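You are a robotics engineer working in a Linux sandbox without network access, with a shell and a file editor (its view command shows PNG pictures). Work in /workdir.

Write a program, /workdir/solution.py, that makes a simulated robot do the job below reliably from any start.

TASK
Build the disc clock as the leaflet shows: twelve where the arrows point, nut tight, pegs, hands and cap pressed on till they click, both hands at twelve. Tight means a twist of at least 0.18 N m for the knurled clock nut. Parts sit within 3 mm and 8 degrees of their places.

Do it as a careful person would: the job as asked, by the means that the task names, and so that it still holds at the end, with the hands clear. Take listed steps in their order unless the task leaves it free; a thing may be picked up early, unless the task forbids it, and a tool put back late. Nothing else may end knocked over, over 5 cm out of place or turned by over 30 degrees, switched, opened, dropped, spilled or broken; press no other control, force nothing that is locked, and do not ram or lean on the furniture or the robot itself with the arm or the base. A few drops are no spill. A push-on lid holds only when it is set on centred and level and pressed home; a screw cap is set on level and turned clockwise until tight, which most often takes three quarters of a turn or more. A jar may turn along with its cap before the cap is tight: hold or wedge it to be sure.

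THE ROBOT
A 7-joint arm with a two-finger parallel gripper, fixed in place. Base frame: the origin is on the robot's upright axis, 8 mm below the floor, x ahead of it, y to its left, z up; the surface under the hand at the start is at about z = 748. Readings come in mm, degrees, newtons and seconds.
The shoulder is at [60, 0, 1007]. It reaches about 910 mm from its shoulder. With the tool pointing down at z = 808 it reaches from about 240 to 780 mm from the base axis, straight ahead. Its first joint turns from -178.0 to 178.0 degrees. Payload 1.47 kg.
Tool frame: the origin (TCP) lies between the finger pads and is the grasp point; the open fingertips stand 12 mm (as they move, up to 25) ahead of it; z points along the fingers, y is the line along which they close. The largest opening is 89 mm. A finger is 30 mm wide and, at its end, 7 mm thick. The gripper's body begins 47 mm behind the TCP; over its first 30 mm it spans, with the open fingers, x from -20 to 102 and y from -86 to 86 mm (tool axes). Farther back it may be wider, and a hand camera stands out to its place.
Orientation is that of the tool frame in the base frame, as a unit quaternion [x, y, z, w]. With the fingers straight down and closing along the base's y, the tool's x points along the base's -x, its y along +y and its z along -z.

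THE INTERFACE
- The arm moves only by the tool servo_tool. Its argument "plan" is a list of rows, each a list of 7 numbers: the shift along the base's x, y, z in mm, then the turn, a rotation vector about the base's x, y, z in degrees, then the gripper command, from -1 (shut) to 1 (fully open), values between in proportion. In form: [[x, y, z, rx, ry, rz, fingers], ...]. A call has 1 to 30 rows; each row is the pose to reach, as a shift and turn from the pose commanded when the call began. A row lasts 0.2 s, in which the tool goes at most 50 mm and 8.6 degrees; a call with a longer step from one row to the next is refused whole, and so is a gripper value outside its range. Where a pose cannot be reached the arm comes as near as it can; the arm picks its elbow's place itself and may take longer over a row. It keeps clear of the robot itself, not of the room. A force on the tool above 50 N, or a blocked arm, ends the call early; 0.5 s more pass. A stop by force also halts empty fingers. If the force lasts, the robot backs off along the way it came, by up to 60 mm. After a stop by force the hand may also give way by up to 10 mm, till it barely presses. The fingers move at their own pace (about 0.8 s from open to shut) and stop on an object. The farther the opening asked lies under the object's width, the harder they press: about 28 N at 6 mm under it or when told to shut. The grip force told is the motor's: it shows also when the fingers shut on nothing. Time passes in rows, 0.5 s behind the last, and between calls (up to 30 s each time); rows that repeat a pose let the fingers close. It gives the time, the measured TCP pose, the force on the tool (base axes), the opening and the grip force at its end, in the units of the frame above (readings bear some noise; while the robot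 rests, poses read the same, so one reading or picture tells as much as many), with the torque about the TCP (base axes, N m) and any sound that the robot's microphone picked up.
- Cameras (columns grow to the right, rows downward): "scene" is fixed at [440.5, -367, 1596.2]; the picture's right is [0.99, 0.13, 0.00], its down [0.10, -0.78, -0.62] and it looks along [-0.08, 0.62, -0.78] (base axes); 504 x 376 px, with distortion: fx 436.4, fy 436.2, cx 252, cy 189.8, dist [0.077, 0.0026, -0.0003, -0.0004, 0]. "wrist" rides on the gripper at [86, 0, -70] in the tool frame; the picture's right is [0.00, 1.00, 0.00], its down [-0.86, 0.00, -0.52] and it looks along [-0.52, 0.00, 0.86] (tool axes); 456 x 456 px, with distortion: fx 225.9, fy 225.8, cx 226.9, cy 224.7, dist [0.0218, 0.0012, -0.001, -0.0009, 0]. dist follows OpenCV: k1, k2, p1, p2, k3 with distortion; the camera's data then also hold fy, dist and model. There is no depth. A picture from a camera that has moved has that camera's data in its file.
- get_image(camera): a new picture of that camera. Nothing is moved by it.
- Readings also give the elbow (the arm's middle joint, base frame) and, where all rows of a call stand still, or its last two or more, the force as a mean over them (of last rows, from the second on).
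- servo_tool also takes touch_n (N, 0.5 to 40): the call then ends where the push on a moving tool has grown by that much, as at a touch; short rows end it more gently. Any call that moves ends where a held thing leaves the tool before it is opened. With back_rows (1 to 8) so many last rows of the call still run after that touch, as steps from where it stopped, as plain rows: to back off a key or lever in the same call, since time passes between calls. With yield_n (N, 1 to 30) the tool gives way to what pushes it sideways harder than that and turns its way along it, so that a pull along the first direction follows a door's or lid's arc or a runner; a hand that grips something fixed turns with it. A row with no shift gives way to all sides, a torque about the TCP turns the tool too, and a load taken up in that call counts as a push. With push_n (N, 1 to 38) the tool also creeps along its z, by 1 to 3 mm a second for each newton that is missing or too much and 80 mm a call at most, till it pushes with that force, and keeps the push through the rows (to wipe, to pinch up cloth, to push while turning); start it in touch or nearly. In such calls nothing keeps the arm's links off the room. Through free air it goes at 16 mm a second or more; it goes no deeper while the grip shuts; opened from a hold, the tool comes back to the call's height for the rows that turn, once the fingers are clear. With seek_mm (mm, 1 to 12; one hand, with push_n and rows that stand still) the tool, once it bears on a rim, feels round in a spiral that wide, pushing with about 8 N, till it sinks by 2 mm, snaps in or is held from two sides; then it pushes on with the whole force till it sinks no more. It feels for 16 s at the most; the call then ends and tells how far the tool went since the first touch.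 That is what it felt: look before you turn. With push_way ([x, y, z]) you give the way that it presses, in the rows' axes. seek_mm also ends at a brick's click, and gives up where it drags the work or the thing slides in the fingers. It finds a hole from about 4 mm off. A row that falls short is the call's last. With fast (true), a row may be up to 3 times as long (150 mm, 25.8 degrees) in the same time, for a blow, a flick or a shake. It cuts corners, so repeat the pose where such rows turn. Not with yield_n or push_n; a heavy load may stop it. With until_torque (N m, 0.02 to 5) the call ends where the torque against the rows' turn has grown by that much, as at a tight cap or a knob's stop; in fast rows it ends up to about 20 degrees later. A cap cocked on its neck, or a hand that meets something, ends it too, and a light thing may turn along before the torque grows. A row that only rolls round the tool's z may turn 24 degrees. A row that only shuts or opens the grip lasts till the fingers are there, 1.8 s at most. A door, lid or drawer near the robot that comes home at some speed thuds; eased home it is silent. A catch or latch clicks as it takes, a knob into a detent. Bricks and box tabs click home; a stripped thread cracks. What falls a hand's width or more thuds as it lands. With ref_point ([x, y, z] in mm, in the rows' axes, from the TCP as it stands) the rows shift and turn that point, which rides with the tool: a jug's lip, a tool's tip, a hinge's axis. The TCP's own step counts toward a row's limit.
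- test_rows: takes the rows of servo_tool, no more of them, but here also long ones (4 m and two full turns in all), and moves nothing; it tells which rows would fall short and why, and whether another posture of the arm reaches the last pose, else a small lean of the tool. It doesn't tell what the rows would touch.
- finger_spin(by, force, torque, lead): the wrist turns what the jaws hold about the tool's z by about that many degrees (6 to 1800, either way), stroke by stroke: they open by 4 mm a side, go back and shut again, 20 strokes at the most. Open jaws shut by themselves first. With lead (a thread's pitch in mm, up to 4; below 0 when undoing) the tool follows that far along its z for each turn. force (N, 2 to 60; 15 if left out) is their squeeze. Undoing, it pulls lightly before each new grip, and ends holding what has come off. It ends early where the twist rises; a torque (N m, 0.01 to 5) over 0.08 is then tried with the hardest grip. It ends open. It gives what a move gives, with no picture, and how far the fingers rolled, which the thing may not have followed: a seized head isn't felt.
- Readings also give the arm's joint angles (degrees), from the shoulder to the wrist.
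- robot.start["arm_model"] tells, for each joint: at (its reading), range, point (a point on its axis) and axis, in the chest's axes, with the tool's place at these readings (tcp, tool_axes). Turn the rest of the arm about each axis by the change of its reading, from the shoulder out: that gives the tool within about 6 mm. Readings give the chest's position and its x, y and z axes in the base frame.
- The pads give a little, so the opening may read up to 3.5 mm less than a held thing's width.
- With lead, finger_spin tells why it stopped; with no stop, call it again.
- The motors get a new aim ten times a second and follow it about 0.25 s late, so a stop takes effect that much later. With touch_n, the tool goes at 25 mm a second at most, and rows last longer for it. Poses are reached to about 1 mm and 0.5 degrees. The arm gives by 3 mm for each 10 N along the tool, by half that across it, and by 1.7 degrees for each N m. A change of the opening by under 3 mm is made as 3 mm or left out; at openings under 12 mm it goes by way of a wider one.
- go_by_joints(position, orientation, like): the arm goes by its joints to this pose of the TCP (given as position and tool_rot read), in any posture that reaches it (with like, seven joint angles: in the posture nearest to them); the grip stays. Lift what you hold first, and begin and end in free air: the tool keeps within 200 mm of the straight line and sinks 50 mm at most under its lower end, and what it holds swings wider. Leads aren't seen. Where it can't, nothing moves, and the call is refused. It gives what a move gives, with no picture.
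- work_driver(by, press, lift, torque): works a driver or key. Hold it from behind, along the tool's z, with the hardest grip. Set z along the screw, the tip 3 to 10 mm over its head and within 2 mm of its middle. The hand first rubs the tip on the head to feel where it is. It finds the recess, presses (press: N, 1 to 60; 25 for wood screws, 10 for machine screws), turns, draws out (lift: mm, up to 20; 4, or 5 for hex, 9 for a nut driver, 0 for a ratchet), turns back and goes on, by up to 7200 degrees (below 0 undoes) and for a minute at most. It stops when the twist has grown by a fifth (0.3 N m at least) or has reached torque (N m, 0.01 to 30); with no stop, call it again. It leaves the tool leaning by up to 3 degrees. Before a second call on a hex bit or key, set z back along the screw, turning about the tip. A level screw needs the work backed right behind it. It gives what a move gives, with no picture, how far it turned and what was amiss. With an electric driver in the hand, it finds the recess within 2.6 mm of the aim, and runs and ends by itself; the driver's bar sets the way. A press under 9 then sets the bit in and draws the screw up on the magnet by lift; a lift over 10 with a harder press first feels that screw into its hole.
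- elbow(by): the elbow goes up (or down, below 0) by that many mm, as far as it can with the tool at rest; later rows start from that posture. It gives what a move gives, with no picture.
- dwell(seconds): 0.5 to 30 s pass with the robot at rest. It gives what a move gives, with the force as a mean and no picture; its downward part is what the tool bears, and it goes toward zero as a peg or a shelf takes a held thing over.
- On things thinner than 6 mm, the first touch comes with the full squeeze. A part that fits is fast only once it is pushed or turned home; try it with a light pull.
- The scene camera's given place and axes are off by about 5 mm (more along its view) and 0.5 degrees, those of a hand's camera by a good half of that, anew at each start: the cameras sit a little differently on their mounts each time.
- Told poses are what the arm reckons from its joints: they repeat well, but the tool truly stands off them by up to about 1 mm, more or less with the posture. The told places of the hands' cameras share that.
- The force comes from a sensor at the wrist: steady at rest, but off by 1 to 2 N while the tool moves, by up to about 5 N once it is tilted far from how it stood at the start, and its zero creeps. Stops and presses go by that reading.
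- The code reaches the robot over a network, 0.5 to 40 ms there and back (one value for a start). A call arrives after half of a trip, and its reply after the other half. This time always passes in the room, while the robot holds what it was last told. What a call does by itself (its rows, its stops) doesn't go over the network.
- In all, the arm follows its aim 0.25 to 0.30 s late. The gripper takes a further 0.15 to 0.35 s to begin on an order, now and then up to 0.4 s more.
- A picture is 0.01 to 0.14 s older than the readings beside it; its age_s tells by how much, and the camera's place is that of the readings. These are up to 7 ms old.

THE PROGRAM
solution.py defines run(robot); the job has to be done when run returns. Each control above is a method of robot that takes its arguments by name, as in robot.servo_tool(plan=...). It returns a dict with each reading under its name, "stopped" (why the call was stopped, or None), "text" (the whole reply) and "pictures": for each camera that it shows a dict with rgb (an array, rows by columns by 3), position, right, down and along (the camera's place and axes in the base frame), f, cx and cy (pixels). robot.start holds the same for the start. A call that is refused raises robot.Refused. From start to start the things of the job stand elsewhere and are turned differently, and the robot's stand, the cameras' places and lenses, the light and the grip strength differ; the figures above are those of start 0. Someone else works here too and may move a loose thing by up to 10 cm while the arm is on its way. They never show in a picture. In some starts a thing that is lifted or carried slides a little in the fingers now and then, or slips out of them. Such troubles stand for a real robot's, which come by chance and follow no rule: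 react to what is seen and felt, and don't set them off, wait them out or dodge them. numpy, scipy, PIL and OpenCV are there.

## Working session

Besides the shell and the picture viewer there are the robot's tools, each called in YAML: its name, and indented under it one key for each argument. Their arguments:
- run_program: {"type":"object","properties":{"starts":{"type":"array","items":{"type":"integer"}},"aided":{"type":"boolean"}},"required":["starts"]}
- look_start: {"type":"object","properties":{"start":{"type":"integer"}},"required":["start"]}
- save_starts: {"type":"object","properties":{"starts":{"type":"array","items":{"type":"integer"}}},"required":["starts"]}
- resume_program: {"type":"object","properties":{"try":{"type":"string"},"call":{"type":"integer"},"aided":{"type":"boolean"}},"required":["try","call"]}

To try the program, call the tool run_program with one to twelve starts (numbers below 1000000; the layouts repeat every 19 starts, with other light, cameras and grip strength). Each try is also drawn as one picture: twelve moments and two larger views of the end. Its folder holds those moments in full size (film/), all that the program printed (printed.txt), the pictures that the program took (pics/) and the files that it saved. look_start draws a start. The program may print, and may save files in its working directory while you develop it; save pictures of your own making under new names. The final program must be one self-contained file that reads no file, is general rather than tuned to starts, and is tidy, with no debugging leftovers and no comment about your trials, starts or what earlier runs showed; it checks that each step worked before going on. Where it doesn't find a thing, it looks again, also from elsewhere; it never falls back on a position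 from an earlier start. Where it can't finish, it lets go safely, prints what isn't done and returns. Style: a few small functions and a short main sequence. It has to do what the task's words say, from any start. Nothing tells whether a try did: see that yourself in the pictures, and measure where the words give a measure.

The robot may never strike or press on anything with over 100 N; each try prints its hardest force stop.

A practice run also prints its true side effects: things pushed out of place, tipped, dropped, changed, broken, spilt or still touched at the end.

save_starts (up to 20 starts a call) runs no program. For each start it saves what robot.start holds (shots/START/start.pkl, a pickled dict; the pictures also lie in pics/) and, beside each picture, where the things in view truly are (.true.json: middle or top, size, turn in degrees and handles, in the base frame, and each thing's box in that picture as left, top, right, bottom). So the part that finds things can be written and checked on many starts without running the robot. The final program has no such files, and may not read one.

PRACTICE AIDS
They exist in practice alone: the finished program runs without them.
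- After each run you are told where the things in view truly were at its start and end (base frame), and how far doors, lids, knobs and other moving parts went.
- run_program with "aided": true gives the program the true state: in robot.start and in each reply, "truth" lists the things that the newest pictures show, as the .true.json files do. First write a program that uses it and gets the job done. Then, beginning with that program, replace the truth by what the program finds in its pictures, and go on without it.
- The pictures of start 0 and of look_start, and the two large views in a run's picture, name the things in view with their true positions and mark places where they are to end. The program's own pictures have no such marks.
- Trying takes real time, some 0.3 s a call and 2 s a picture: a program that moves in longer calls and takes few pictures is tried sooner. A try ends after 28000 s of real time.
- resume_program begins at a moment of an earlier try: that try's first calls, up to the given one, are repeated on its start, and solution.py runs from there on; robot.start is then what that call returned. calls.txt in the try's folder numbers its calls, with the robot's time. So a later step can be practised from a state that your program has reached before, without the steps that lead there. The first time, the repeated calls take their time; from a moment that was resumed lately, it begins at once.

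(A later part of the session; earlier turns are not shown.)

```bash
cd /workdir && wc -l src/*.py && cat src/10_geometry.py src/20_kit.py src/30_vision.py
```

```text
  101 src/10_geometry.py
   64 src/20_kit.py
  201 src/30_vision.py
   97 src/35_finding.py
  152 src/40_arm.py
  238 src/50_bench.py
  231 src/60_grasp.py
  339 src/70_steps.py
 1423 total
"""Builds the disc clock: face, centre disc, nut, red pegs, brown pegs, hour hand, minute hand, cap.

Lengths are in mm and angles in degrees. A pose is a 4 x 4 matrix. A part's frame has its origin at
the foot of its axis, z up that axis and, for the face and the hands, x toward twelve.
"""
from contextlib import suppress
from dataclasses import dataclass
from functools import lru_cache
from itertools import chain, combinations, product

import cv2
import numpy as np
from numpy.linalg import inv, norm
from scipy import ndimage
from scipy.spatial.transform import Rotation

UP = np.array([0.0, 0.0, 1.0])


class Trouble(Exception):
    """A step did not work out."""


# ---------------------------------------------------------------- geometry

def pose(at=(0, 0, 0), turn=(0, 0, 0)):
    result = np.eye(4)
    result[:3, :3] = cv2.Rodrigues(np.radians(np.array(turn, float)))[0]
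    result[:3, 3] = at
    return result


def shifted(x=0, y=0, z=0):
    return pose((x, y, z))


def turned(x=0, y=0, z=0):
    return pose(turn=(x, y, z))


def placed(frame, at):
    """The frame's orientation at another position."""
    result = frame.copy()
    result[:3, 3] = at
    return result


def spun(frame, *turn):
    """The frame turned where it stands, by a rotation vector in base axes."""
    return placed(turned(*turn) @ frame, frame[:3, 3])


def apply(frame, points):
    return np.asarray(points, float) @ frame[:3, :3].T + frame[:3, 3]


def step_between(start, end):
    """Shift and rotation vector, in base axes, that lead from one pose to another."""
    turn = Rotation.from_matrix(end[:3, :3] @ start[:3, :3].T).as_rotvec(degrees=True)
    return np.r_[end[:3, 3] - start[:3, 3], turn]


def bearing(vector):
    return np.degrees(np.arctan2(vector[1], vector[0]))


def apart(first, second):
    """The level distance between points."""
    return norm(first[..., :2] - second[..., :2], axis=-1)


def tilt_of(frame):
    return np.degrees(np.arccos(np.clip(frame[2, 2], -1, 1)))


def wrapped(angle):
    return (angle + 180) % 360 - 180


def lattice(xs, ys, zs):
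    return np.stack(np.meshgrid(xs, ys, zs), -1).reshape(-1, 3).astype(float)


def circle(radius, z, count=24):
    angles = np.linspace(0, 2 * np.pi, count, endpoint=False)
    return np.c_[radius * np.cos(angles), radius * np.sin(angles), np.full(count, z)]


def lathe(*rings):
    return np.vstack([circle(radius, z) for radius, z in rings])


def block(length, width, height):
    return lattice([-length / 2, length / 2], [-width / 2, width / 2], [0, height])


def blade(stations, heights):
    """A shape that is mirrored about y = 0, from (x, half width) pairs."""
    return np.vstack([lattice(x, [-half, half], heights) for x, half in stations])


# ---------------------------------------------------------------- the kit

@dataclass(eq=False)
class Shape:
    name: str
    colour: str
    pieces: list            # convex pieces, each given by its corners
    radius: float = 0       # of the round side that the fingers hold
    band: tuple = (0, 0)    # from where to where that side reaches along the axis
    length: float = 0       # of a hand, from its axis to its point

    def __post_init__(self):
        self.corners = np.vstack(self.pieces)
        self.height = self.corners[:, 2].max()
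        self.middle = np.mean(self.band) * UP
        self.points = np.vstack(np.linspace(self.corners, self.middle, 6, endpoint=False))


@dataclass(eq=False)
class Part:
    shape: Shape
    pose: np.ndarray
    match: float = 1        # how well it agrees with the pictures

    @property
    def middle(self):
        return apply(self.pose, self.shape.middle)

    @property
    def lowest(self):
        """The point under the middle that is level with the lowest corner."""
        return np.r_[self.middle[:2], apply(self.pose, self.shape.corners)[:, 2].min()]


STEM, HUB = lathe((3.5, 0), (4, 0.7), (4, 6)), lathe((8, 0), (8, 6.3), (7.2, 7))
RED_PEG = Shape("red peg", "red", [STEM, lathe((10, 6), (10, 16.5), (8.6, 18))], 10, (6, 17))
BROWN_PEG = Shape("brown peg", "brown", [STEM, lathe((7, 6), (7, 16.5), (5.6, 18))], 7, (6, 17))
DISC = Shape("centre disc", "brown", [lathe((25.2, 0), (25.2, 5), (24.2, 6))], 25, (0, 6))
NUT = Shape("nut", "brass", [lathe((13, 0), (13, 7.5), (12.4, 8))], 13, (0, 8))
CAP = Shape("cap", "brass", [lathe((6.4, 0), (6.4, 7.3), (5.6, 9.1), (3.9, 10))], 6.5, (0, 8))
HOUR_HAND = Shape("hour hand", "blue", [HUB, blade([(0, 6.3), (39, 4.1), (47, 0.3)], [0, 4])], 8, (0, 7), 47)
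MINUTE_HAND = Shape("minute hand", "green", [HUB, blade([(0, 5.1), (62, 3.5), (69, 0.5)], [0, 4])], 8, (0, 7), 69)
SMALL_PARTS = {DISC: 1, NUT: 1, RED_PEG: 4, BROWN_PEG: 8, HOUR_HAND: 1, MINUTE_HAND: 1, CAP: 1}

FACE = Shape("face", "wood", [np.vstack([circle(100, 0, 90), circle(100, 15, 90)])], 100, (0, 15))
DIAL = Shape("dial", "dark", [circle(4.7, 0) + hole for hole in circle(83, FACE.height, 12)])
HOLE = Shape("hole", "dark", [circle(4.7, 0)])
RAILS = Shape("face's rest", "wood", [block(124, 108, 25)])
JIG = Shape("jig", "wood", [block(150, 150, 30)])
MOVEMENT = Shape("movement", "brass", [block(55, 55, 38), lathe((4, 38), (4, 60)), lathe((2, 60), (2, 81))], 22)
ARROWS = Shape("arrows", "light", [blade(outline, 38) + [0, side, 0] for side in (-17.2, 17.2) for outline in
                                   ([(-16.5, 2.8), (9, 2.8)], [(6.5, 7.8), (22.5, 0)])])
PEG_BOARD = Shape("peg board", "wood", [block(146, 196, 12)])
TRAY = Shape("tray", "wood", [block(115, 195, 6)])
POSTS = Shape("tray's posts", "wood", [block(6, 8, 14) + place for place in lattice([-4, -30.5], [-26, -72], 0)]
              + [circle(radius, 14) + [x, y, 0] for x, y, radius in ((27, 65, 14), (-36, 65, 9), (-36, 18, 5.8))])
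LEAFLET = Shape("leaflet", "light", [block(400, 450, 35 + 2.6 * back) + [195 + back, 0, 0] for back in range(0, 101, 10)])
KEEP_OUT = Shape("what lies beyond the table's edge and beside the kit", "light", [block(600, 1600, 2) - [530, 0, 0]]
                 + [block(600, 300, height) - [0, 150 + beside, 0] for beside, height in ((485, 55), (545, 200))])
FREE_SIDE = 130     # from twelve, anticlockwise: where the hand has room to lie level
WORK_ROOM = Shape("room for the face and the level hand", "light",
                  [circle(126, 5), apply(turned(z=FREE_SIDE) @ shifted(200), block(220, 100, 5))])


# ---------------------------------------------------------------- seeing

@dataclass
class Camera:
    mount: np.ndarray       # the true camera frame within the told one
    wood: np.ndarray        # the chroma that the kit's wood has in this light


class View:
    """A wrist picture, with where it was taken from."""

    def __init__(self, camera, picture, fingers=()):
        self.camera, self.lens = camera, picture
        self.rgb = cv2.GaussianBlur(picture["rgb"].astype(np.float32), (0, 0), 0.7)
        self.told = pose(picture["position"])
        self.told[:3, :3] = np.transpose([picture["right"], picture["down"], picture["along"]])
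        self.shade, self.chroma = np.log(self.rgb[..., 1] + 4), -np.diff(np.log(self.rgb + 4))
        self.maps = {}
        self.open = np.pad(np.ones(np.subtract(self.rgb.shape[:2], 6), np.float32), 3)
        for finger in fingers:
            self.blank(finger)

    def blank(self, corners):
        """Takes a convex thing, and what it hides, out of the picture."""
        cv2.fillConvexPoly(self.open, cv2.convexHull(self.pixels(corners).astype(np.int32)), 0)

    @property
    def frame(self):
        return self.told @ self.camera.mount

    def pixels(self, points):
        lens, local = self.lens, apply(inv(self.frame), points)
        x, y = np.moveaxis(local[..., :2] / np.maximum(local[..., 2:], 10), -1, 0)
        k1, k2, p1, p2, k3 = lens["dist"]
        r = np.minimum(x * x + y * y, 4)
        gain = 1 + r * (k1 + r * (k2 + r * k3))
        return np.stack([lens["f"] * (x * gain + 2 * p1 * x * y + p2 * (r + 2 * x * x)) + lens["cx"],
                         lens["fy"] * (y * gain + 2 * p2 * x * y + p1 * (r + 2 * y * y)) + lens["cy"]], -1)

    def likeness(self, colour):
        """A map from -1 to 1 that is positive where the picture has that colour."""
        if colour not in self.maps:
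            self.maps[colour] = np.clip(self.measure(colour), -1, 1).astype(np.float32)
        return self.maps[colour]

    def measure(self, colour):
        if colour in ("dark", "light"):
            kind = cv2.MORPH_BLACKHAT if colour == "dark" else cv2.MORPH_TOPHAT
            return cv2.morphologyEx(self.shade, kind, np.ones((23, 23))) / 0.2 - 2
        red, yellow = np.moveaxis(self.chroma - self.camera.wood, -1, 0)
        ruddy = red - 0.6 * yellow      # zero for wood and for grey things, lit or shaded
        if colour == "fringe":          # the blurred edges of red and blue things look brown
            return ndimage.binary_dilation(ndimage.binary_opening((ruddy > 0.42) | (yellow < -0.5), iterations=2), iterations=4)
        if colour == "brown":           # bright wood bleeds into the hue of small dark things
            return np.where(self.likeness("fringe"), -1, (ruddy - 0.07) / 0.07 + 0.3 * self.likeness("dark"))
        if colour == "brass":
            glare = ndimage.binary_dilation(self.rgb[..., 1] > 247, iterations=3)
            glare &= ndimage.binary_dilation(ndimage.binary_opening(yellow > 0.5), iterations=20)
            return np.where(glare, 1, (yellow - 0.3) / 0.15)
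        return {"red": (ruddy - 0.38) / 0.2,
                "green": np.minimum(-ruddy - 0.2, -red - 0.25) / 0.15,
                "blue": (-yellow - 0.48) / 0.12,
                "wood": np.minimum(yellow + 0.15, 0.2 - abs(ruddy)) / 0.1}[colour]

    def shows(self, colour, points):
        """The likeness at these points in space; 0 where they are out of sight."""
        return sample(self.likeness(colour) * self.open, self.pixels(points))


def sample(image, pixels):
    grid = pixels.astype(np.float32)
    if grid.ndim == 2:
        return cv2.remap(image, grid[None], None, cv2.INTER_LINEAR)[0]
    return cv2.remap(image, grid, None, cv2.INTER_LINEAR)


def level_grid(centre, half, pitch):
    steps = np.arange(-half, half + pitch / 2, pitch)
    return lattice(steps, steps, 0).reshape(len(steps), -1, 3) + centre


def outline(shape, where, view):
    """Points in space on the shape's silhouette, and its outward normals in the picture."""
    hulls = []
    for piece in shape.pieces:
        corners = apply(where, piece)
        pixels = view.pixels(corners)
        order = cv2.convexHull(pixels.astype(np.float32), returnPoints=False)[:, 0]
        order = np.r_[order, order[0]]
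        edges = np.diff(pixels[order], axis=0)
        lengths = norm(edges, axis=1) + 1e-9
        normals = edges[:, ::-1] * [1, -1] / lengths[:, None]
        run = np.r_[0, np.cumsum(lengths)]
        marks = np.arange(0, run[-1], max(2, run[-1] / 150))
        points = np.transpose([np.interp(marks, run, axis) for axis in corners[order].T])
        hulls.append((points, normals[np.searchsorted(run, marks, "right") - 1],
                      normals, (normals * pixels[order[:-1]]).sum(1)))
    points, normals = (np.vstack([hull[k] for hull in hulls]) for k in (0, 1))
    just_outside = view.pixels(points) + normals
    keep = sample(view.open, just_outside) > 0.99
    if shape.colour == "brown":
        keep &= sample(view.likeness("fringe"), just_outside) < 0.5
    for _, _, sides, offsets in hulls:
        keep &= (just_outside @ sides.T - offsets).max(1) > 0
    return points[keep], normals[keep]


def edge_offsets(view, colour, pixels, normals, reach):
    """How far along each normal the colour ends, in pixels, and how clearly it does."""
    steps = np.arange(-reach - 2, reach + 2.1, 0.5)
    profile = sample(view.likeness(colour), pixels[:, None] + steps[:, None] * normals[:, None])
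    total = np.cumsum(profile, 1)
    clarity = np.clip(np.minimum(total.max(1), total.max(1) - total[:, -1]) / 2, 0, 1)
    rough = steps[total.argmax(1)] + 0.25
    across = rough[:, None] + np.arange(-2.25, 2.3, 0.5)
    colours = sample(view.rgb, pixels[:, None] + across[..., None] * normals[:, None])
    contrast = colours[:, :1] - colours[:, -1:]
    cover = ((colours - colours[:, -1:]) * contrast).sum(2) / ((contrast ** 2).sum(2) + 1e-6)
    return rough + np.clip(np.clip(cover, 0, 1).sum(1) / 2 - 2.5, -1, 1), clarity


def edge_equations(shape, where, view, reach, visible):
    """Silhouette points, how fast each crosses its edge as it moves, its offset and its clarity."""
    points, normals = outline(shape, where, view)
    if visible:
        keep = visible(points, view.frame[:3, 3])
        points, normals = points[keep], normals[keep]
    if not len(points):
        return points, points, np.zeros(0), np.zeros(0)
    pixels = view.pixels(points[:, None] + np.vstack([np.zeros(3), 0.1 * np.eye(3)]))
    slopes = ((pixels[:, 1:] - pixels[:, :1]) * normals[:, None]).sum(2) / 0.1
    return (points, slopes) + edge_offsets(view, shape.colour, pixels[:, 0], normals, reach)


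def motion_rows(frame, points, slopes):
    """How the edges move with a small shift and turn along the frame's axes."""
    slopes = slopes @ frame[:3, :3]
    return np.c_[slopes, np.radians(np.cross(apply(inv(frame), points), slopes))]


def fit(shape, where, views, loose, reaches=(6, 4, 3, 2, 2), axes=np.eye(4), pivot=None, visible=None, calibrate=False):
    """Moves a shape till its silhouette lies on the pictures' edges; gives the pose and the share that does.

    loose tells how far the first guess may be off along and about the axes. With calibrate, the camera's
    seat on its mount is solved for as well.
    """
    stiffness = 1 / np.maximum(np.r_[loose, np.multiply(calibrate, [4, 4, 4, 0.5, 0.5, 0.5])], 1e-4) ** 2
    moved, match = np.zeros(12), 0
    for reach in reaches:
        hinge = placed(axes, apply(where, shape.middle if pivot is None else pivot))
        found = [edge_equations(shape, where, view, reach, visible) for view in views]
        rows = np.vstack([np.c_[motion_rows(hinge, *edges[:2]), -motion_rows(view.frame, *edges[:2])]
                          for view, edges in zip(views, found)])
        offsets, clarity = (np.concatenate([edges[k] for edges in found]) for k in (2, 3))
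        if len(offsets) < 8:
            return where, 0
        change = np.zeros(12)
        for scale in (reach, reach / 2, reach / 4):
            weighted = rows.T * clarity / (1 + ((offsets - rows @ change) / scale) ** 2)
            change = np.linalg.solve(weighted @ rows + np.diag(stiffness), weighted @ offsets - stiffness * moved)
        moved += change
        where = hinge @ pose(change[:3], change[3:6]) @ inv(hinge) @ where
        if calibrate:
            views[0].camera.mount = views[0].camera.mount @ pose(change[6:9], change[9:])
        match = np.mean(clarity * np.exp(-(offsets - rows @ change) ** 2))
    return where, match


def patches(mask, grid):
    """The connected patches of a mask over a level grid, each as its points."""
    labels, _ = ndimage.label(mask)
    return [grid[window][labels[window] == k + 1] for k, window in enumerate(ndimage.find_objects(labels))]


def wooden_things(views, centre):
    """Middle, sides (the shorter first) and the shorter side's bearing of every large wooden patch."""
    grid = level_grid(centre, 800, 2)
    for view in views:
        wood = ndimage.binary_opening(view.shows("wood", grid) > 0, iterations=2)
        for patch in patches(wood, grid):
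            middle, sides, angle = cv2.minAreaRect(patch[:, :2].astype(np.float32))
            if min(sides) > 80:
                yield np.r_[middle, centre[2]], np.sort(sides), angle + 90 * (sides[0] > sides[1]), view


def best_fit(shape, guesses, views, loose, reaches):
    fits = [fit(shape, guess, views, loose, reaches) for guess in guesses]
    return max(fits, key=lambda result: result[1], default=(None, 0))


def toward_twelve(face, views):
    """Turns the face's frame so that x points at the widest of its four numerals."""
    def ink(frame, patch):
        return np.mean([np.maximum(view.shows("dark", apply(frame, patch)), 0) for view in views])

    frames = [face @ turned(z=angle) for angle in range(0, 360, 30)]
    numeral = lattice(range(46, 66), range(-10, 11), FACE.height)
    first = max(range(3), key=lambda k: sum(ink(frame, numeral) for frame in frames[k::3]))
    return max(frames[first::3], key=lambda frame: ink(frame, lattice(range(42, 70), range(-15, 16), FACE.height)))
```

```bash
cd /workdir && cat src/35_finding.py src/40_arm.py src/50_bench.py
```

```text
class Relief:
    """How high things stand over each square millimetre of the table."""

    def __init__(self, things, centre):
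        self.origin, self.table = centre[:2] - 1000, centre[2]
        self.heights = np.full((2000, 2000), self.table, np.float32)
        pieces = [apply(thing.pose, piece) for thing in things for piece in thing.shape.pieces]
        for piece in sorted(pieces, key=lambda corners: corners[:, 2].max()):
            hull = cv2.convexHull(np.rint(piece[:, :2] - self.origin).astype(np.int32))
            cv2.fillConvexPoly(self.heights, hull, piece[:, 2].max())

    def cells(self, points):
        cells = np.clip(np.rint(points[..., :2] - self.origin).astype(int), 0, len(self.heights) - 1)
        return cells[..., 1], cells[..., 0]

    def under(self, points):
        return self.heights[self.cells(points)]

    def room(self, points, level):
        """How far it is to the next thing that stands over the level; tall things count as nearer."""
        return np.minimum(*[cv2.distanceTransform(np.uint8(self.heights < level + height), cv2.DIST_L2, 5)[self.cells(points)] - extra
                            for height, extra in ((1, 0), (22, 20))])

    def gap(self, points):
        return (points[..., 2] - self.under(points)).min()

    def in_sight(self, points, eye):
        rays = (eye - points) / (eye - points)[..., 2:]
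        return np.all([points[..., 2] + rise > self.under(points + rise * rays) for rise in (3, 6, 10, 20, 35)], 0)


def attitudes(shape, heading):
    """The ways in which a part may have come to rest, upright first."""
    if shape.length:
        return [turned(z=heading) @ turned(x=roll) for roll in (0, 45, -45, 90, -90, 135, -135, 180)]
    rings = [(35, 60), (90, 60)] if shape in (DISC, NUT) else [(50, 60), (90, 36), (130, 60)]
    tipped = [turned(z=yaw + tilt / 2) @ turned(y=tilt) for tilt, pitch in rings for yaw in range(0, 360, pitch)]
    return [turned()] + tipped + [turned(y=180)] * (shape not in (DISC, NUT))


def plausibility(shape, where, views, relief):
    """Favours a pose that rests on something, and that stands or lies square."""
    points, tilt = apply(where, shape.points), tilt_of(where)
    supports = np.unique(relief.under(points))
    merit = 0.04 * (abs(wrapped(4 * tilt)) < 0.1) + 0.04 * (tilt < 0.1 and not shape.length)
    if tilt < 15:
        supports = np.r_[supports, supports[supports > relief.table + 10] - shape.band[0]]
    if tilt < 30 and shape is RED_PEG:      # upside down it has the same outline, but its stem shows within that
        top = apply(where, lathe((2, 18), (4, 18), (6, 18)))
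        merit -= 2 * max(min(sample(view.shade, view.pixels(top)).std() for view in views) - 0.1, 0)
    return merit - 0.03 * abs(points[:, 2].min() - supports).min()


def recognise(shape, middle, heading, views, relief):
    """The part that lies about there, in the pose that matches the pictures best."""
    def refined(attitude, middle, loose, reaches=(4, 3, 2, 2)):
        where, match = fit(shape, placed(attitude, middle) @ pose(-shape.middle), views, loose, reaches, visible=relief.in_sight)
        return Part(shape, where, match + plausibility(shape, where, views, relief))

    fits = [refined(attitude, middle, [9, 9, 6, 15, 15, 15], (12, 8, 5, 3, 2)) for attitude in attitudes(shape, heading)]
    for part in fits[:1] + sorted(fits[1:], key=lambda part: -part.match)[:4]:
        hinge = np.cross(UP, part.pose[:3, 2]) + 1e-9
        square = turned(*hinge / norm(hinge) * -wrapped(4 * tilt_of(part.pose)) / 4) @ part.pose
        fits += [refined(square, part.middle, [4, 4, 4, 0, 0, 20]), refined(part.pose, part.middle, [4, 4, 4, 20, 20, 20])]
    return max(fits, key=lambda part: part.match)


def find_parts(views, relief, centre, half, fixed):
    """The loose parts that the pictures show round a place, among the fixed things."""
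    grid = level_grid(centre, half + 40, 1)
    grid[..., 2] = relief.under(grid) + 8
    bounds = Relief([thing for thing in fixed if thing.shape in (LEAFLET, KEEP_OUT)], np.r_[centre[:2], relief.table])
    inside = (abs(grid - centre)[..., :2].max(2) < half) & (bounds.under(grid) < relief.table + 1)
    sights = [(view, view.pixels(grid), relief.in_sight(grid, eye) * (100 / norm(grid - eye, axis=2)) ** 6)
              for view in views for eye in [view.frame[:3, 3]]]
    for colour in dict.fromkeys(shape.colour for shape in SMALL_PARTS):
        votes = sum(sample(view.likeness(colour) * view.open, pixels) * weight for view, pixels, weight in sights)
        room = ndimage.distance_transform_edt(ndimage.binary_fill_holes(votes > 0))
        wanted = np.all([inside] + [apart(grid, thing.middle) > thing.shape.radius + 4
                                    for thing in fixed if thing.shape.colour == colour], 0)
        while (room * wanted).max() > 3.5:
            cell = np.unravel_index((room * wanted).argmax(), room.shape)
            spot, distance = grid[cell], apart(grid, grid[cell])
            shapes = sorted((shape for shape in SMALL_PARTS if shape.colour == colour),
                            key=lambda shape: abs(0.9 * shape.radius - room[cell]))
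            part = Part(shapes[0], pose(spot), 0)
            if room[cell] >= room[distance < 3].max():
                heading = bearing(grid[(room > 0) & (distance < 40)].mean(0) - spot)
                for shape in shapes:
                    if part.match < 0.6:
                        part = max(part, recognise(shape, spot, heading, views, relief), key=lambda part: part.match)
            if part.match > 0.38 and all(norm(part.middle - thing.middle) > 6 for thing in fixed):
                fixed = [*fixed, part]
                yield part
            room[distance < part.shape.radius + part.shape.length + 5] = 0


# ---------------------------------------------------------------- the arm

WIDEST = 89
AIM_STEPS = np.array([1, 1, 1, 0.5, 0.5, 0.5])      # the arm takes its aim in such steps


def tip_of(opening):
    """How far the fingertips stand ahead of the TCP."""
    return np.sqrt(55 ** 2 - (opening / 2 - 9) ** 2) - 30


def pointing(yaw, lean=0):
    """Fingers down, the camera on the side given by yaw; lean swings the fingers toward that side."""
    return turned(z=yaw) @ turned(y=-lean) @ turned(x=180)


class Arm:
    def __init__(self, robot):
        self.robot, self.reading, self.opening, self.clicked = robot, robot.start, WIDEST, False
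        self.model = {key: np.array(value) for key, value in robot.start["arm_model"].items()}
        points = np.vstack([self.model["point"], self.model["tcp"]]) + robot.start["chest position"]
        self.shoulder, self.links = points[0], np.diff(points, axis=0)

    @property
    def pose(self):
        return pose(self.reading["position"], Rotation.from_quat(self.reading["tool_rot"]).as_rotvec(degrees=True))

    @property
    def joints(self):
        return np.array(self.reading["joint angles"])

    def chain(self, joints):
        """The joints' places and axes, and the tool's pose."""
        turn, points, axes = np.eye(3), [self.shoulder], []
        for axis, link, angle in zip(self.model["axis"], self.links, np.radians(joints - self.model["at"])):
            axes.append(turn @ axis)
            turn = turn @ cv2.Rodrigues(axis * angle)[0]
            points.append(points[-1] + turn @ link)
        tool = pose(points.pop())
        tool[:3, :3] = turn @ self.model["tool_axes"].T
        return np.array(points), np.array(axes), tool

    def solve(self, target, joints, margin=15):
        """A posture near the given one, and with the same third joint, that reaches the target; or None."""
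        low, high = (self.model["range"] + [margin, -margin]).T
        high[3] += 9        # the elbow has to fold nearly as far as it can
        errors = []
        while len(errors) < 6 or errors[-1] < 0.9 * errors[-3]:
            points, axes, tool = self.chain(joints)
            error = np.r_[(target - tool)[:3, 3] / 300, cv2.Rodrigues(target[:3, :3] @ tool[:3, :3].T)[0][:, 0]]
            errors.append(norm(error))
            if errors[-1] < 0.002:
                return joints
            slopes = np.vstack([np.cross(axes, tool[:3, 3] - points).T / 300, axes.T]) * (np.arange(7) != 2)
            step = np.degrees(slopes.T @ np.linalg.solve(slopes @ slopes.T + 0.001 * np.eye(6), error))
            joints = np.clip(joints + step / max(1, abs(step).max() / 30), low, high)
        return None

    def posture(self, target):
        """A handy posture that reaches the target, or None. A level hand needs the wrist, or the elbow too, turned out."""
        outward = self.outward(apply(target, -250 * UP))
        across = np.sin(np.radians(bearing(target[:, 2]) - outward)) * norm(target[:2, 2])
        for elbow in (0, 30, 50)[:3 if abs(across) > 0.5 else 1]:
            elbow = elbow * np.sign(across) + 1.4 * (outward - np.clip(outward, -95, 95))
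            guess = np.array([outward - elbow, 35, elbow, 115, 80 * across, 50 + 40 * abs(across), 0])
            rest = inv(self.chain(guess)[2]) @ target
            guess[6] = np.clip(bearing([rest[0, 0] + rest[1, 1], rest[1, 0] - rest[0, 1]]), -150, 150)
            joints = self.solve(target, guess)
            if joints is not None and (abs(joints[[0, 4, 5]]) < [109, 115, 122]).all():
                return joints
        return None

    def outward(self, point):
        return bearing(point - self.shoulder)

    def call(self, control, **arguments):
        try:
            self.reading = getattr(self.robot, control)(**arguments)
        except self.robot.Refused as refusal:
            raise Trouble(f"the arm refused a move: {refusal}") from refusal
        self.clicked |= "heard: snap" in self.reading["text"]
        return self.reading["stopped"]

    def move(self, *targets, opening=None, step=40, rest=0, **options):
        """Goes straight through the targets, the jaws along to the opening (or one for each); tells why it stopped."""
        start = self.pose
        path = [(start, self.opening)]
        for target, width in zip(targets, np.broadcast_to(self.opening if opening is None else opening, len(targets))):
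            origin, before = path[-1]
            way = step_between(origin, target)
            count = int(max(norm(way[:3]) / step, norm(way[3:]) / 7)) + 1
            path += [(pose(way[:3] * share) @ spun(origin, *way[3:] * share), before + (width - before) * share)
                     for share in np.arange(1, count + 1) / count]
        plan = np.array([[*step_between(start, target), 2 * width / WIDEST - 1] for target, width in path[1:] + path[-1:] * rest])
        plan[:, :6] = np.round(plan[:, :6] / AIM_STEPS) * AIM_STEPS
        self.opening, stopped = path[-1][1], None
        while len(plan) and not stopped:
            stopped = self.call("servo_tool", plan=plan[:30].tolist(), **options)
            plan = plan[30:] - np.r_[plan[:30][-1, :6], 0]
        return stopped

    def jump(self, target, joints, splits=3):
        """Goes by the joints; a way that is refused is taken in halves."""
        try:
            return self.call("go_by_joints", position=target[:3, 3].tolist(), like=joints.tolist(),
                             orientation=Rotation.from_matrix(target[:3, :3]).as_quat().tolist())
        except Trouble:
            if not splits:
                return self.move(target, step=25, rest=3)
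        midway = (self.joints + joints) / 2
        return self.jump(self.chain(midway)[2], midway, splits - 1) or self.jump(target, joints, splits - 1)

    def hop(self, target, joints, stride):
        """Goes by the joints, a stride at a time: over a long way the arm would choose a course of its own."""
        count = int(2 * norm((self.chain((self.joints + joints) / 2)[2] - target)[:3, 3]) / stride) + 1
        for posture in np.linspace(self.joints, joints, count + 1)[1:-1]:
            stopped = self.jump(self.chain(posture)[2], posture)
            if stopped:
                return stopped
        return self.jump(target, joints)

    def grip(self, opening):
        self.move(self.pose, opening=opening, rest=2)
        return self.reading["width"]

    def bear(self, idle, least, most=np.inf):
        """Steps down or up till the tool bears with a load in that range; gives the sideways force."""
        for _ in range(12):
            force = np.subtract(self.reading["wrist_force"], idle)
            if self.clicked or least < force[2] < most or self.move(shifted(z=1 if force[2] > least else -1) @ self.pose, rest=2):
                break
        return force[:2]

    def slide_down(self, target, force):
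        """Pushes a held part down while it finds its own way, then eases off; gives the deepest pose."""
        self.move(target, step=1.5, rest=1, touch_n=3)
        self.move(self.pose, rest=6, push_n=force, push_way=[0, 0, -1], yield_n=1)
        deepest = self.pose
        self.move(self.pose, rest=6, push_n=1, push_way=[0, 0, -1], yield_n=1)
        return deepest

    def press_down(self, limit):
        """Presses harder and harder till something clicks or swerves. The arm gives outward, so its aim slants inward."""
        start = self.pose[:3, 3]
        way = apply(turned(z=self.outward(start)) @ turned(y=17), -UP).tolist()
        for force in range(4, limit + 1, 3):
            stopped = self.move(self.pose, rest=5, push_n=force, push_way=way)
            if stopped or self.clicked or apart(self.pose[:3, 3], start) > 3.5:
                break
        self.move(self.pose, rest=8, push_n=1, push_way=way)


@lru_cache(maxsize=None)
def gripper(inner, outer, margin):
    """Points on the gripper, a margin off its sides, while the jaws go between two openings."""
    tip, near, far, points = tip_of(inner), inner / 2, outer / 2, []
    for back, front, inside, outside, low, high, pitch in (
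            (-15, 15, near, far + 7, tip - 12, tip, 2), (-15, 15, near, far + 13, tip - 39, tip - 12, 3.5),
            (-16, 16, near, far + 32, tip - 55, tip - 39, 6), (-16, 16, 0, far + 42, tip - 63, tip - 55, 8),
            (-16, 16, 0, min(far + 50, 88), -80, tip - 63, 8),
            (-24, 24, 0, 52, -77, -47, 8), (-38, 38, 0, 52, -150, -77, 12), (-57, -33, 0, 18, -122, -81, 8),
            (25, 107, 0, 15, -102, -60, 8), (-44, 44, 0, 56, -380, -150, 20)):
        least, most = np.array([[back - margin, inside, low], [front + margin, outside + margin, high]])
        box = lattice(*[np.linspace(start, end, int((end - start) / pitch) + 2) for start, end in zip(least, most)])
        skin = box[((box == least) | (box == most)).any(1)]
        points += [skin, skin * [1, -1, 1]]
    return np.vstack(points)


def viewpoint(point, attitude, distance, slant):
    """The tool pose from which the camera sees the point so far off, at that slant to the fingers."""
    sight = distance * np.array([-np.sin(np.radians(slant)), 0, np.cos(np.radians(slant))])
    return placed(attitude, point) @ pose(-sight - [86, 0, -70])


class Bench:
    """The arm, and what is known of the things round it."""

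    def __init__(self, robot):
        self.arm, self.camera = Arm(robot), Camera(np.eye(4), np.array([0.13, 0.25]))
        self.jig = pose(self.arm.shoulder + [340, 50, -260])    # the middle of the reach, until the jig is found
        self.fixtures, self.loose, self.built = [], [], []
        self.face = self.held = self.held_width = None          # a held part's pose is in the tool frame

    def relief(self, without=()):
        things = [self.face, *self.fixtures, *self.loose, *self.built]
        return Relief([thing for thing in things if thing and thing not in without], self.jig[:3, 3])

    def reaches(self, tool):
        return self.arm.posture(tool) is not None

    def body(self, *openings):
        """Points on the hand, with what it holds."""
        hand = gripper(min(openings), max(openings), 10)
        return np.vstack([hand, apply(self.held.pose, self.held.shape.points)]) if self.held else hand

    def route(self, target, before, after):
        """The lowest way to a pose that passes over everything: how far to rise, the postures, how far to come down."""
        def is_free(postures, body):
            return all(relief.gap(apply(arm.chain(joints)[2], body)) > 10 for joints in postures)

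        arm, relief, posture = self.arm, self.relief(), self.arm.posture(target)
        if posture is None:
            raise Trouble("a pose is out of reach")
        ends = [[(lift, arm.solve(shifted(z=lift) @ end, joints, margin)) for lift in (0, 25, 50, 80, 120, 170, 240, 320)]
                for end, joints, margin in ((arm.pose, arm.joints, -15), (target, posture, 10))]
        ends = sorted(product(*ends), key=lambda pair: pair[0][0] + pair[1][0])
        drawn_in = [np.r_[joints[0], -10, 0, 130, 0, 55, joints[6]] for joints in (arm.joints, posture)]
        for detour, ((rise, first), (fall, last)) in product(([], drawn_in), ends):
            postures = [first, *detour, last]
            if (first is not None and last is not None and is_free([first], self.body(before, after))
                    and is_free(np.vstack(np.linspace(postures[:-1], postures[1:], 40)), self.body(after))):
                return rise, postures[1:], fall
        raise Trouble("there is no free way")

    def travel(self, target, opening=None):
        """Goes to a pose; with a part in the hand, in short hops, so that it is not flung far if it slips out."""
        arm, width, stride = self.arm, round(self.arm.reading["width"]), 55 if self.held else 330
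        rise, (*detour, last), fall = self.route(target, width, width if opening is None else opening)
        if rise:
            self.expect_free(arm.move(shifted(z=rise) @ arm.pose, step=20))
        if opening not in (None, arm.opening):
            arm.grip(opening)
        for joints in detour:
            self.expect_free(arm.hop(arm.chain(joints)[2], joints, stride))
        self.expect_free(arm.hop(shifted(z=fall) @ target, last, stride))
        if fall:
            self.expect_free(arm.move(target, step=20, rest=2))

    def expect_free(self, stopped):
        """Checks a move. When a part slips out, the fingers may shut on the spindle, so they open again at once."""
        if self.held and (self.arm.reading["width"] < 0.65 * self.held_width or "left the tool" in (stopped or "")):
            name, self.held = self.held.shape.name, None
            self.arm.grip(self.held_width + 8)
            raise Trouble(f"the {name} slipped out")
        if stopped and "left the tool" not in stopped:
            raise Trouble(stopped)

    def look(self):
        """A picture from where the hand is, with the fingers blanked out."""
        half, tip = self.arm.reading["width"] / 2, tip_of(self.arm.reading["width"])
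        finger = np.vstack([lattice([-16, 16], [half, half + 7], tip), lattice([-16, 16], [half, half + 45], -45)])
        hidden = [finger, finger * [1, -1, 1], lattice([-20, 24], [-60, 60], [-47, -70])]
        picture = self.arm.robot.get_image(camera="wrist")["pictures"]["wrist"]
        return View(self.camera, picture, [apply(self.arm.pose, piece) for piece in hidden])

    def look_from(self, tools):
        views = []
        for tool in tools:
            self.travel(tool, WIDEST)
            views.append(self.look())
        return views

    def vantage(self, relief, point, side, sights):
        """The first free pose in reach that shows the point from that side of the arm, or None."""
        outward = self.arm.outward(point)
        for (distance, slant), lean in product(sights, (0, 12, 24)):
            tool = viewpoint(point, pointing(outward, lean) @ turned(z=-side), distance, slant)
            if (relief.gap(apply(tool, gripper(WIDEST, WIDEST, 10))) > 13
                    and relief.in_sight(point, apply(tool, [86, 0, -70])) and self.reaches(tool)):
                return tool
        return None

    def look_round(self, point, sights=((160, 42), (190, 38), (230, 30))):
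        """Close pictures of a point from three sides."""
        relief = self.relief()
        point = np.r_[point[:2], max(relief.under(point), point[2])]
        tools = {side: self.vantage(relief, point, side, sights) for side in range(-140, 141, 20)}
        sides = [side for side, tool in tools.items() if tool is not None]
        if len(sides) < 3:
            raise Trouble("a place cannot be seen")
        trio = max(combinations(sides, 3), key=lambda trio: min(np.diff([*trio, trio[0] + 360]).min(), 100)
                   - sum(abs(side) / 100 + tools[side][2, 3] / 5 for side in trio))
        return self.look_from([tools[side] for side in trio[::-1 if self.arm.joints[6] < 0 else 1]])

    def take_stock(self, views, centre, half):
        """Replaces what was known of the loose parts round a place by what the pictures show."""
        found = list(find_parts(views, self.relief(self.loose), centre, half, self.fixtures + self.built))
        self.loose = found + [part for part in self.loose if apart(part.middle, centre) > half - 5
                              and all(apart(part.middle, other.middle) > 8 for other in found)]

    def scan(self, wide=False):
        """Looks over the table for loose parts."""
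        relief = self.relief()
        spots = lattice([-150, -20, 110], range(-440, 300, 145), 0) if wide else lattice([-110, 70], [0, -190, -380], 0)
        spots = [np.r_[spot[:2], relief.under(spot)] for spot in apply(self.jig, spots)]
        tools = [self.vantage(relief, spot, 0, [(230, 15), (260, 25)]) for spot in spots]
        self.take_stock(self.look_from([tool for tool in tools if tool is not None]), np.mean(spots, 0), 520 if wide else 380)
        if wide:
            self.peek()

    def is_covered(self, part):
        return apart(part.middle, self.face.middle) < FACE.radius + 2 and part.middle[2] < self.face.pose[2, 3]

    def peek(self):
        """Looks under the face's rim, from all round."""
        relief, middle = self.relief(), self.face.middle
        spots = circle(FACE.radius + 4, relief.table + 7, 12) + middle * [1, 1, 0]
        sides = [np.clip(wrapped(bearing(spot - middle) - self.arm.outward(spot)), -150, 150) for spot in spots]
        tools = [self.vantage(relief, spots[k], sides[k], [(170, 50), (200, 46), (230, 44)]) for k in np.argsort(sides)]
        views = self.look_from([tool for tool in tools if tool is not None])
        for view in views:
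            view.blank(apply(self.face.pose, lathe((FACE.radius + 1, -1), (FACE.radius + 1, FACE.height))))
        self.loose = [part for part in self.loose if not self.is_covered(part)]
        self.loose += find_parts(views, Relief(self.fixtures, self.jig[:3, 3]), middle, 115, self.fixtures + self.loose)

    def examine(self, part):
        """Takes a close look at a loose part and its neighbours; gives the part as it is now."""
        if self.is_covered(part):
            self.peek()
        else:
            self.take_stock(self.look_round(apply(part.pose, part.shape.middle + [part.shape.length / 4, 0, 0])), part.middle, 45)
        found = [other for other in self.loose if other.shape is part.shape and apart(other.middle, part.middle) < 22]
        if not found:
            raise Trouble(f"the {part.shape.name} is not where it was")
        return min(found, key=lambda other: apart(other.middle, part.middle))


# ---------------------------------------------------------------- finding the kit

def find_face(bench, views):
    """Finds the face, and from its ring of holes the camera's true seat and the colour of the wood."""
    guesses = [best_fit(DIAL, [pose(middle, (0, 0, yaw)) for yaw in (0, 10, 20)], [view], [20, 20, 30, 0, 0, 10], (8, 6, 4, 3, 2))
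               for middle, sides, _, view in wooden_things(views, bench.jig[:3, 3] + 20 * UP) if abs(sides - 205).max() < 30]
    face, match = max(guesses, key=lambda guess: guess[1], default=(None, 0))
    if match < 0.3:
        raise Trouble("the face is not in sight")
    middle, outward = apply(face, FACE.height * UP), bench.arm.outward(face[:3, 3])
    close = bench.look_from(filter(bench.reaches, [
        viewpoint(middle, pointing(outward + side, lean), 215, 20)
        for side, lean in ((-120, 0), (-40, 0), (40, 0), (120, 0), (90, 30), (0, -15), (0, 40))]))
    face, match = fit(DIAL, face, close + views, [20, 20, 30, 0, 0, 10], (12, 10, 8, 5, 3, 2, 2), calibrate=True)
    if match < 0.6:
        raise Trouble("the pictures of the face do not agree")
    patch = apply(face, lattice(range(-60, 61, 3), range(-60, 61, 3), FACE.height))
    bench.camera.wood = np.median([np.median(sample(view.chroma, view.pixels(patch)), 0) for view in close], 0)
    for view in views:
        view.maps.clear()
    return toward_twelve(face, close)


def find_leaflet(views, jig):
    """The leaflet's foot is the straight line behind the kit where the table gives way to something brighter."""
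    lines = []
    for frame in (jig @ shifted(230) @ turned(z=yaw) for yaw in range(-36, 37)):
        grid = apply(frame, lattice(range(-150, 150, 3), range(-450, 450, 10), 0).reshape(90, -1, 3))
        shades = np.array([sample(view.shade, pixels) * (sample(view.open, pixels) > 0.99)
                           for view in views for pixels in [view.pixels(grid)]])
        seen = np.minimum(shades[..., 3:], shades[..., :-3]) > 0
        rise = (np.clip(shades[..., 3:] - shades[..., :-3], -0.4, 0.4) * seen).sum(0)
        score = ndimage.uniform_filter1d((rise + 0.01) / (seen.sum(0) + 0.1), 42, axis=0, mode="constant")
        lines.append((score.max(), placed(frame, grid[:, 1:-2].reshape(-1, 3)[score.argmax()])))
    return max(lines, key=lambda line: line[0])[1]


def find_fixtures(bench, views, table):
    """Finds jig, peg board and tray, and turns the jig's frame the way its arrows point."""
    things = list(wooden_things(views, np.r_[bench.jig[:2, 3], table + 12]))
    for shape in (JIG, PEG_BOARD, TRAY):
        guesses = [pose([*middle[:2], table], (0, 0, yaw)) for middle, sides, yaw, _ in things
                   if abs(sides - np.ptp(shape.corners, axis=0)[:2]).max() < 28]
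        where, match = best_fit(shape, guesses, views, [20, 20, 0, 0, 0, 10], (8, 5, 3, 2))
        if match < 0.3:
            raise Trouble(f"the {shape.name} is not in sight")
        bench.fixtures.append(Part(shape, where))
    jig, board, tray = bench.fixtures
    bench.jig = jig.pose
    bench.fixtures.append(Part(MOVEMENT, jig.pose))
    close = bench.look_from([viewpoint(apply(part.pose, 30 * UP), pointing(bench.arm.outward(part.middle) + side, lean), 200, 22)
                             for part, side, lean in ((jig, -80, 0), (jig, 80, 0), (board, 0, 12), (tray, 0, 24))])
    for part in (jig, board, tray):
        part.pose, _ = fit(part.shape, part.pose, close, [5, 5, 2, 0, 0, 3])
    arrows, match = best_fit(ARROWS, [jig.pose @ turned(z=yaw) for yaw in (0, 90, 180, 270)], close[:2], [3, 3, 3, 0, 0, 2], (5, 3, 2, 2))
    if match < 0.4:
        raise Trouble("the arrows cannot be made out")
    bench.jig = placed(arrows, [*jig.pose[:2, 3], table])
    posts = tray.pose @ turned(z=180 * (tray.pose[:, 0] @ arrows[:, 0] < 0))
    bench.fixtures += [Part(POSTS, posts), Part(RAILS, bench.face.pose @ shifted(z=-RAILS.height)),
                       Part(LEAFLET, find_leaflet(views + close, bench.jig)), Part(KEEP_OUT, bench.jig)]


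def survey(bench, attempt):
    bench.fixtures, bench.face, bench.camera.mount = [], None, np.eye(4)
    views = bench.look_from([pose(bench.arm.shoulder, (0, 0, yaw + 12 * attempt * (-1) ** attempt)) @ shifted(360, 0, 125)
                             @ pointing(0, 25) for yaw in (-25, 15, 55)])
    bench.face = Part(FACE, find_face(bench, views))
    find_fixtures(bench, views, bench.face.pose[2, 3] - RAILS.height)
    bench.scan()
```

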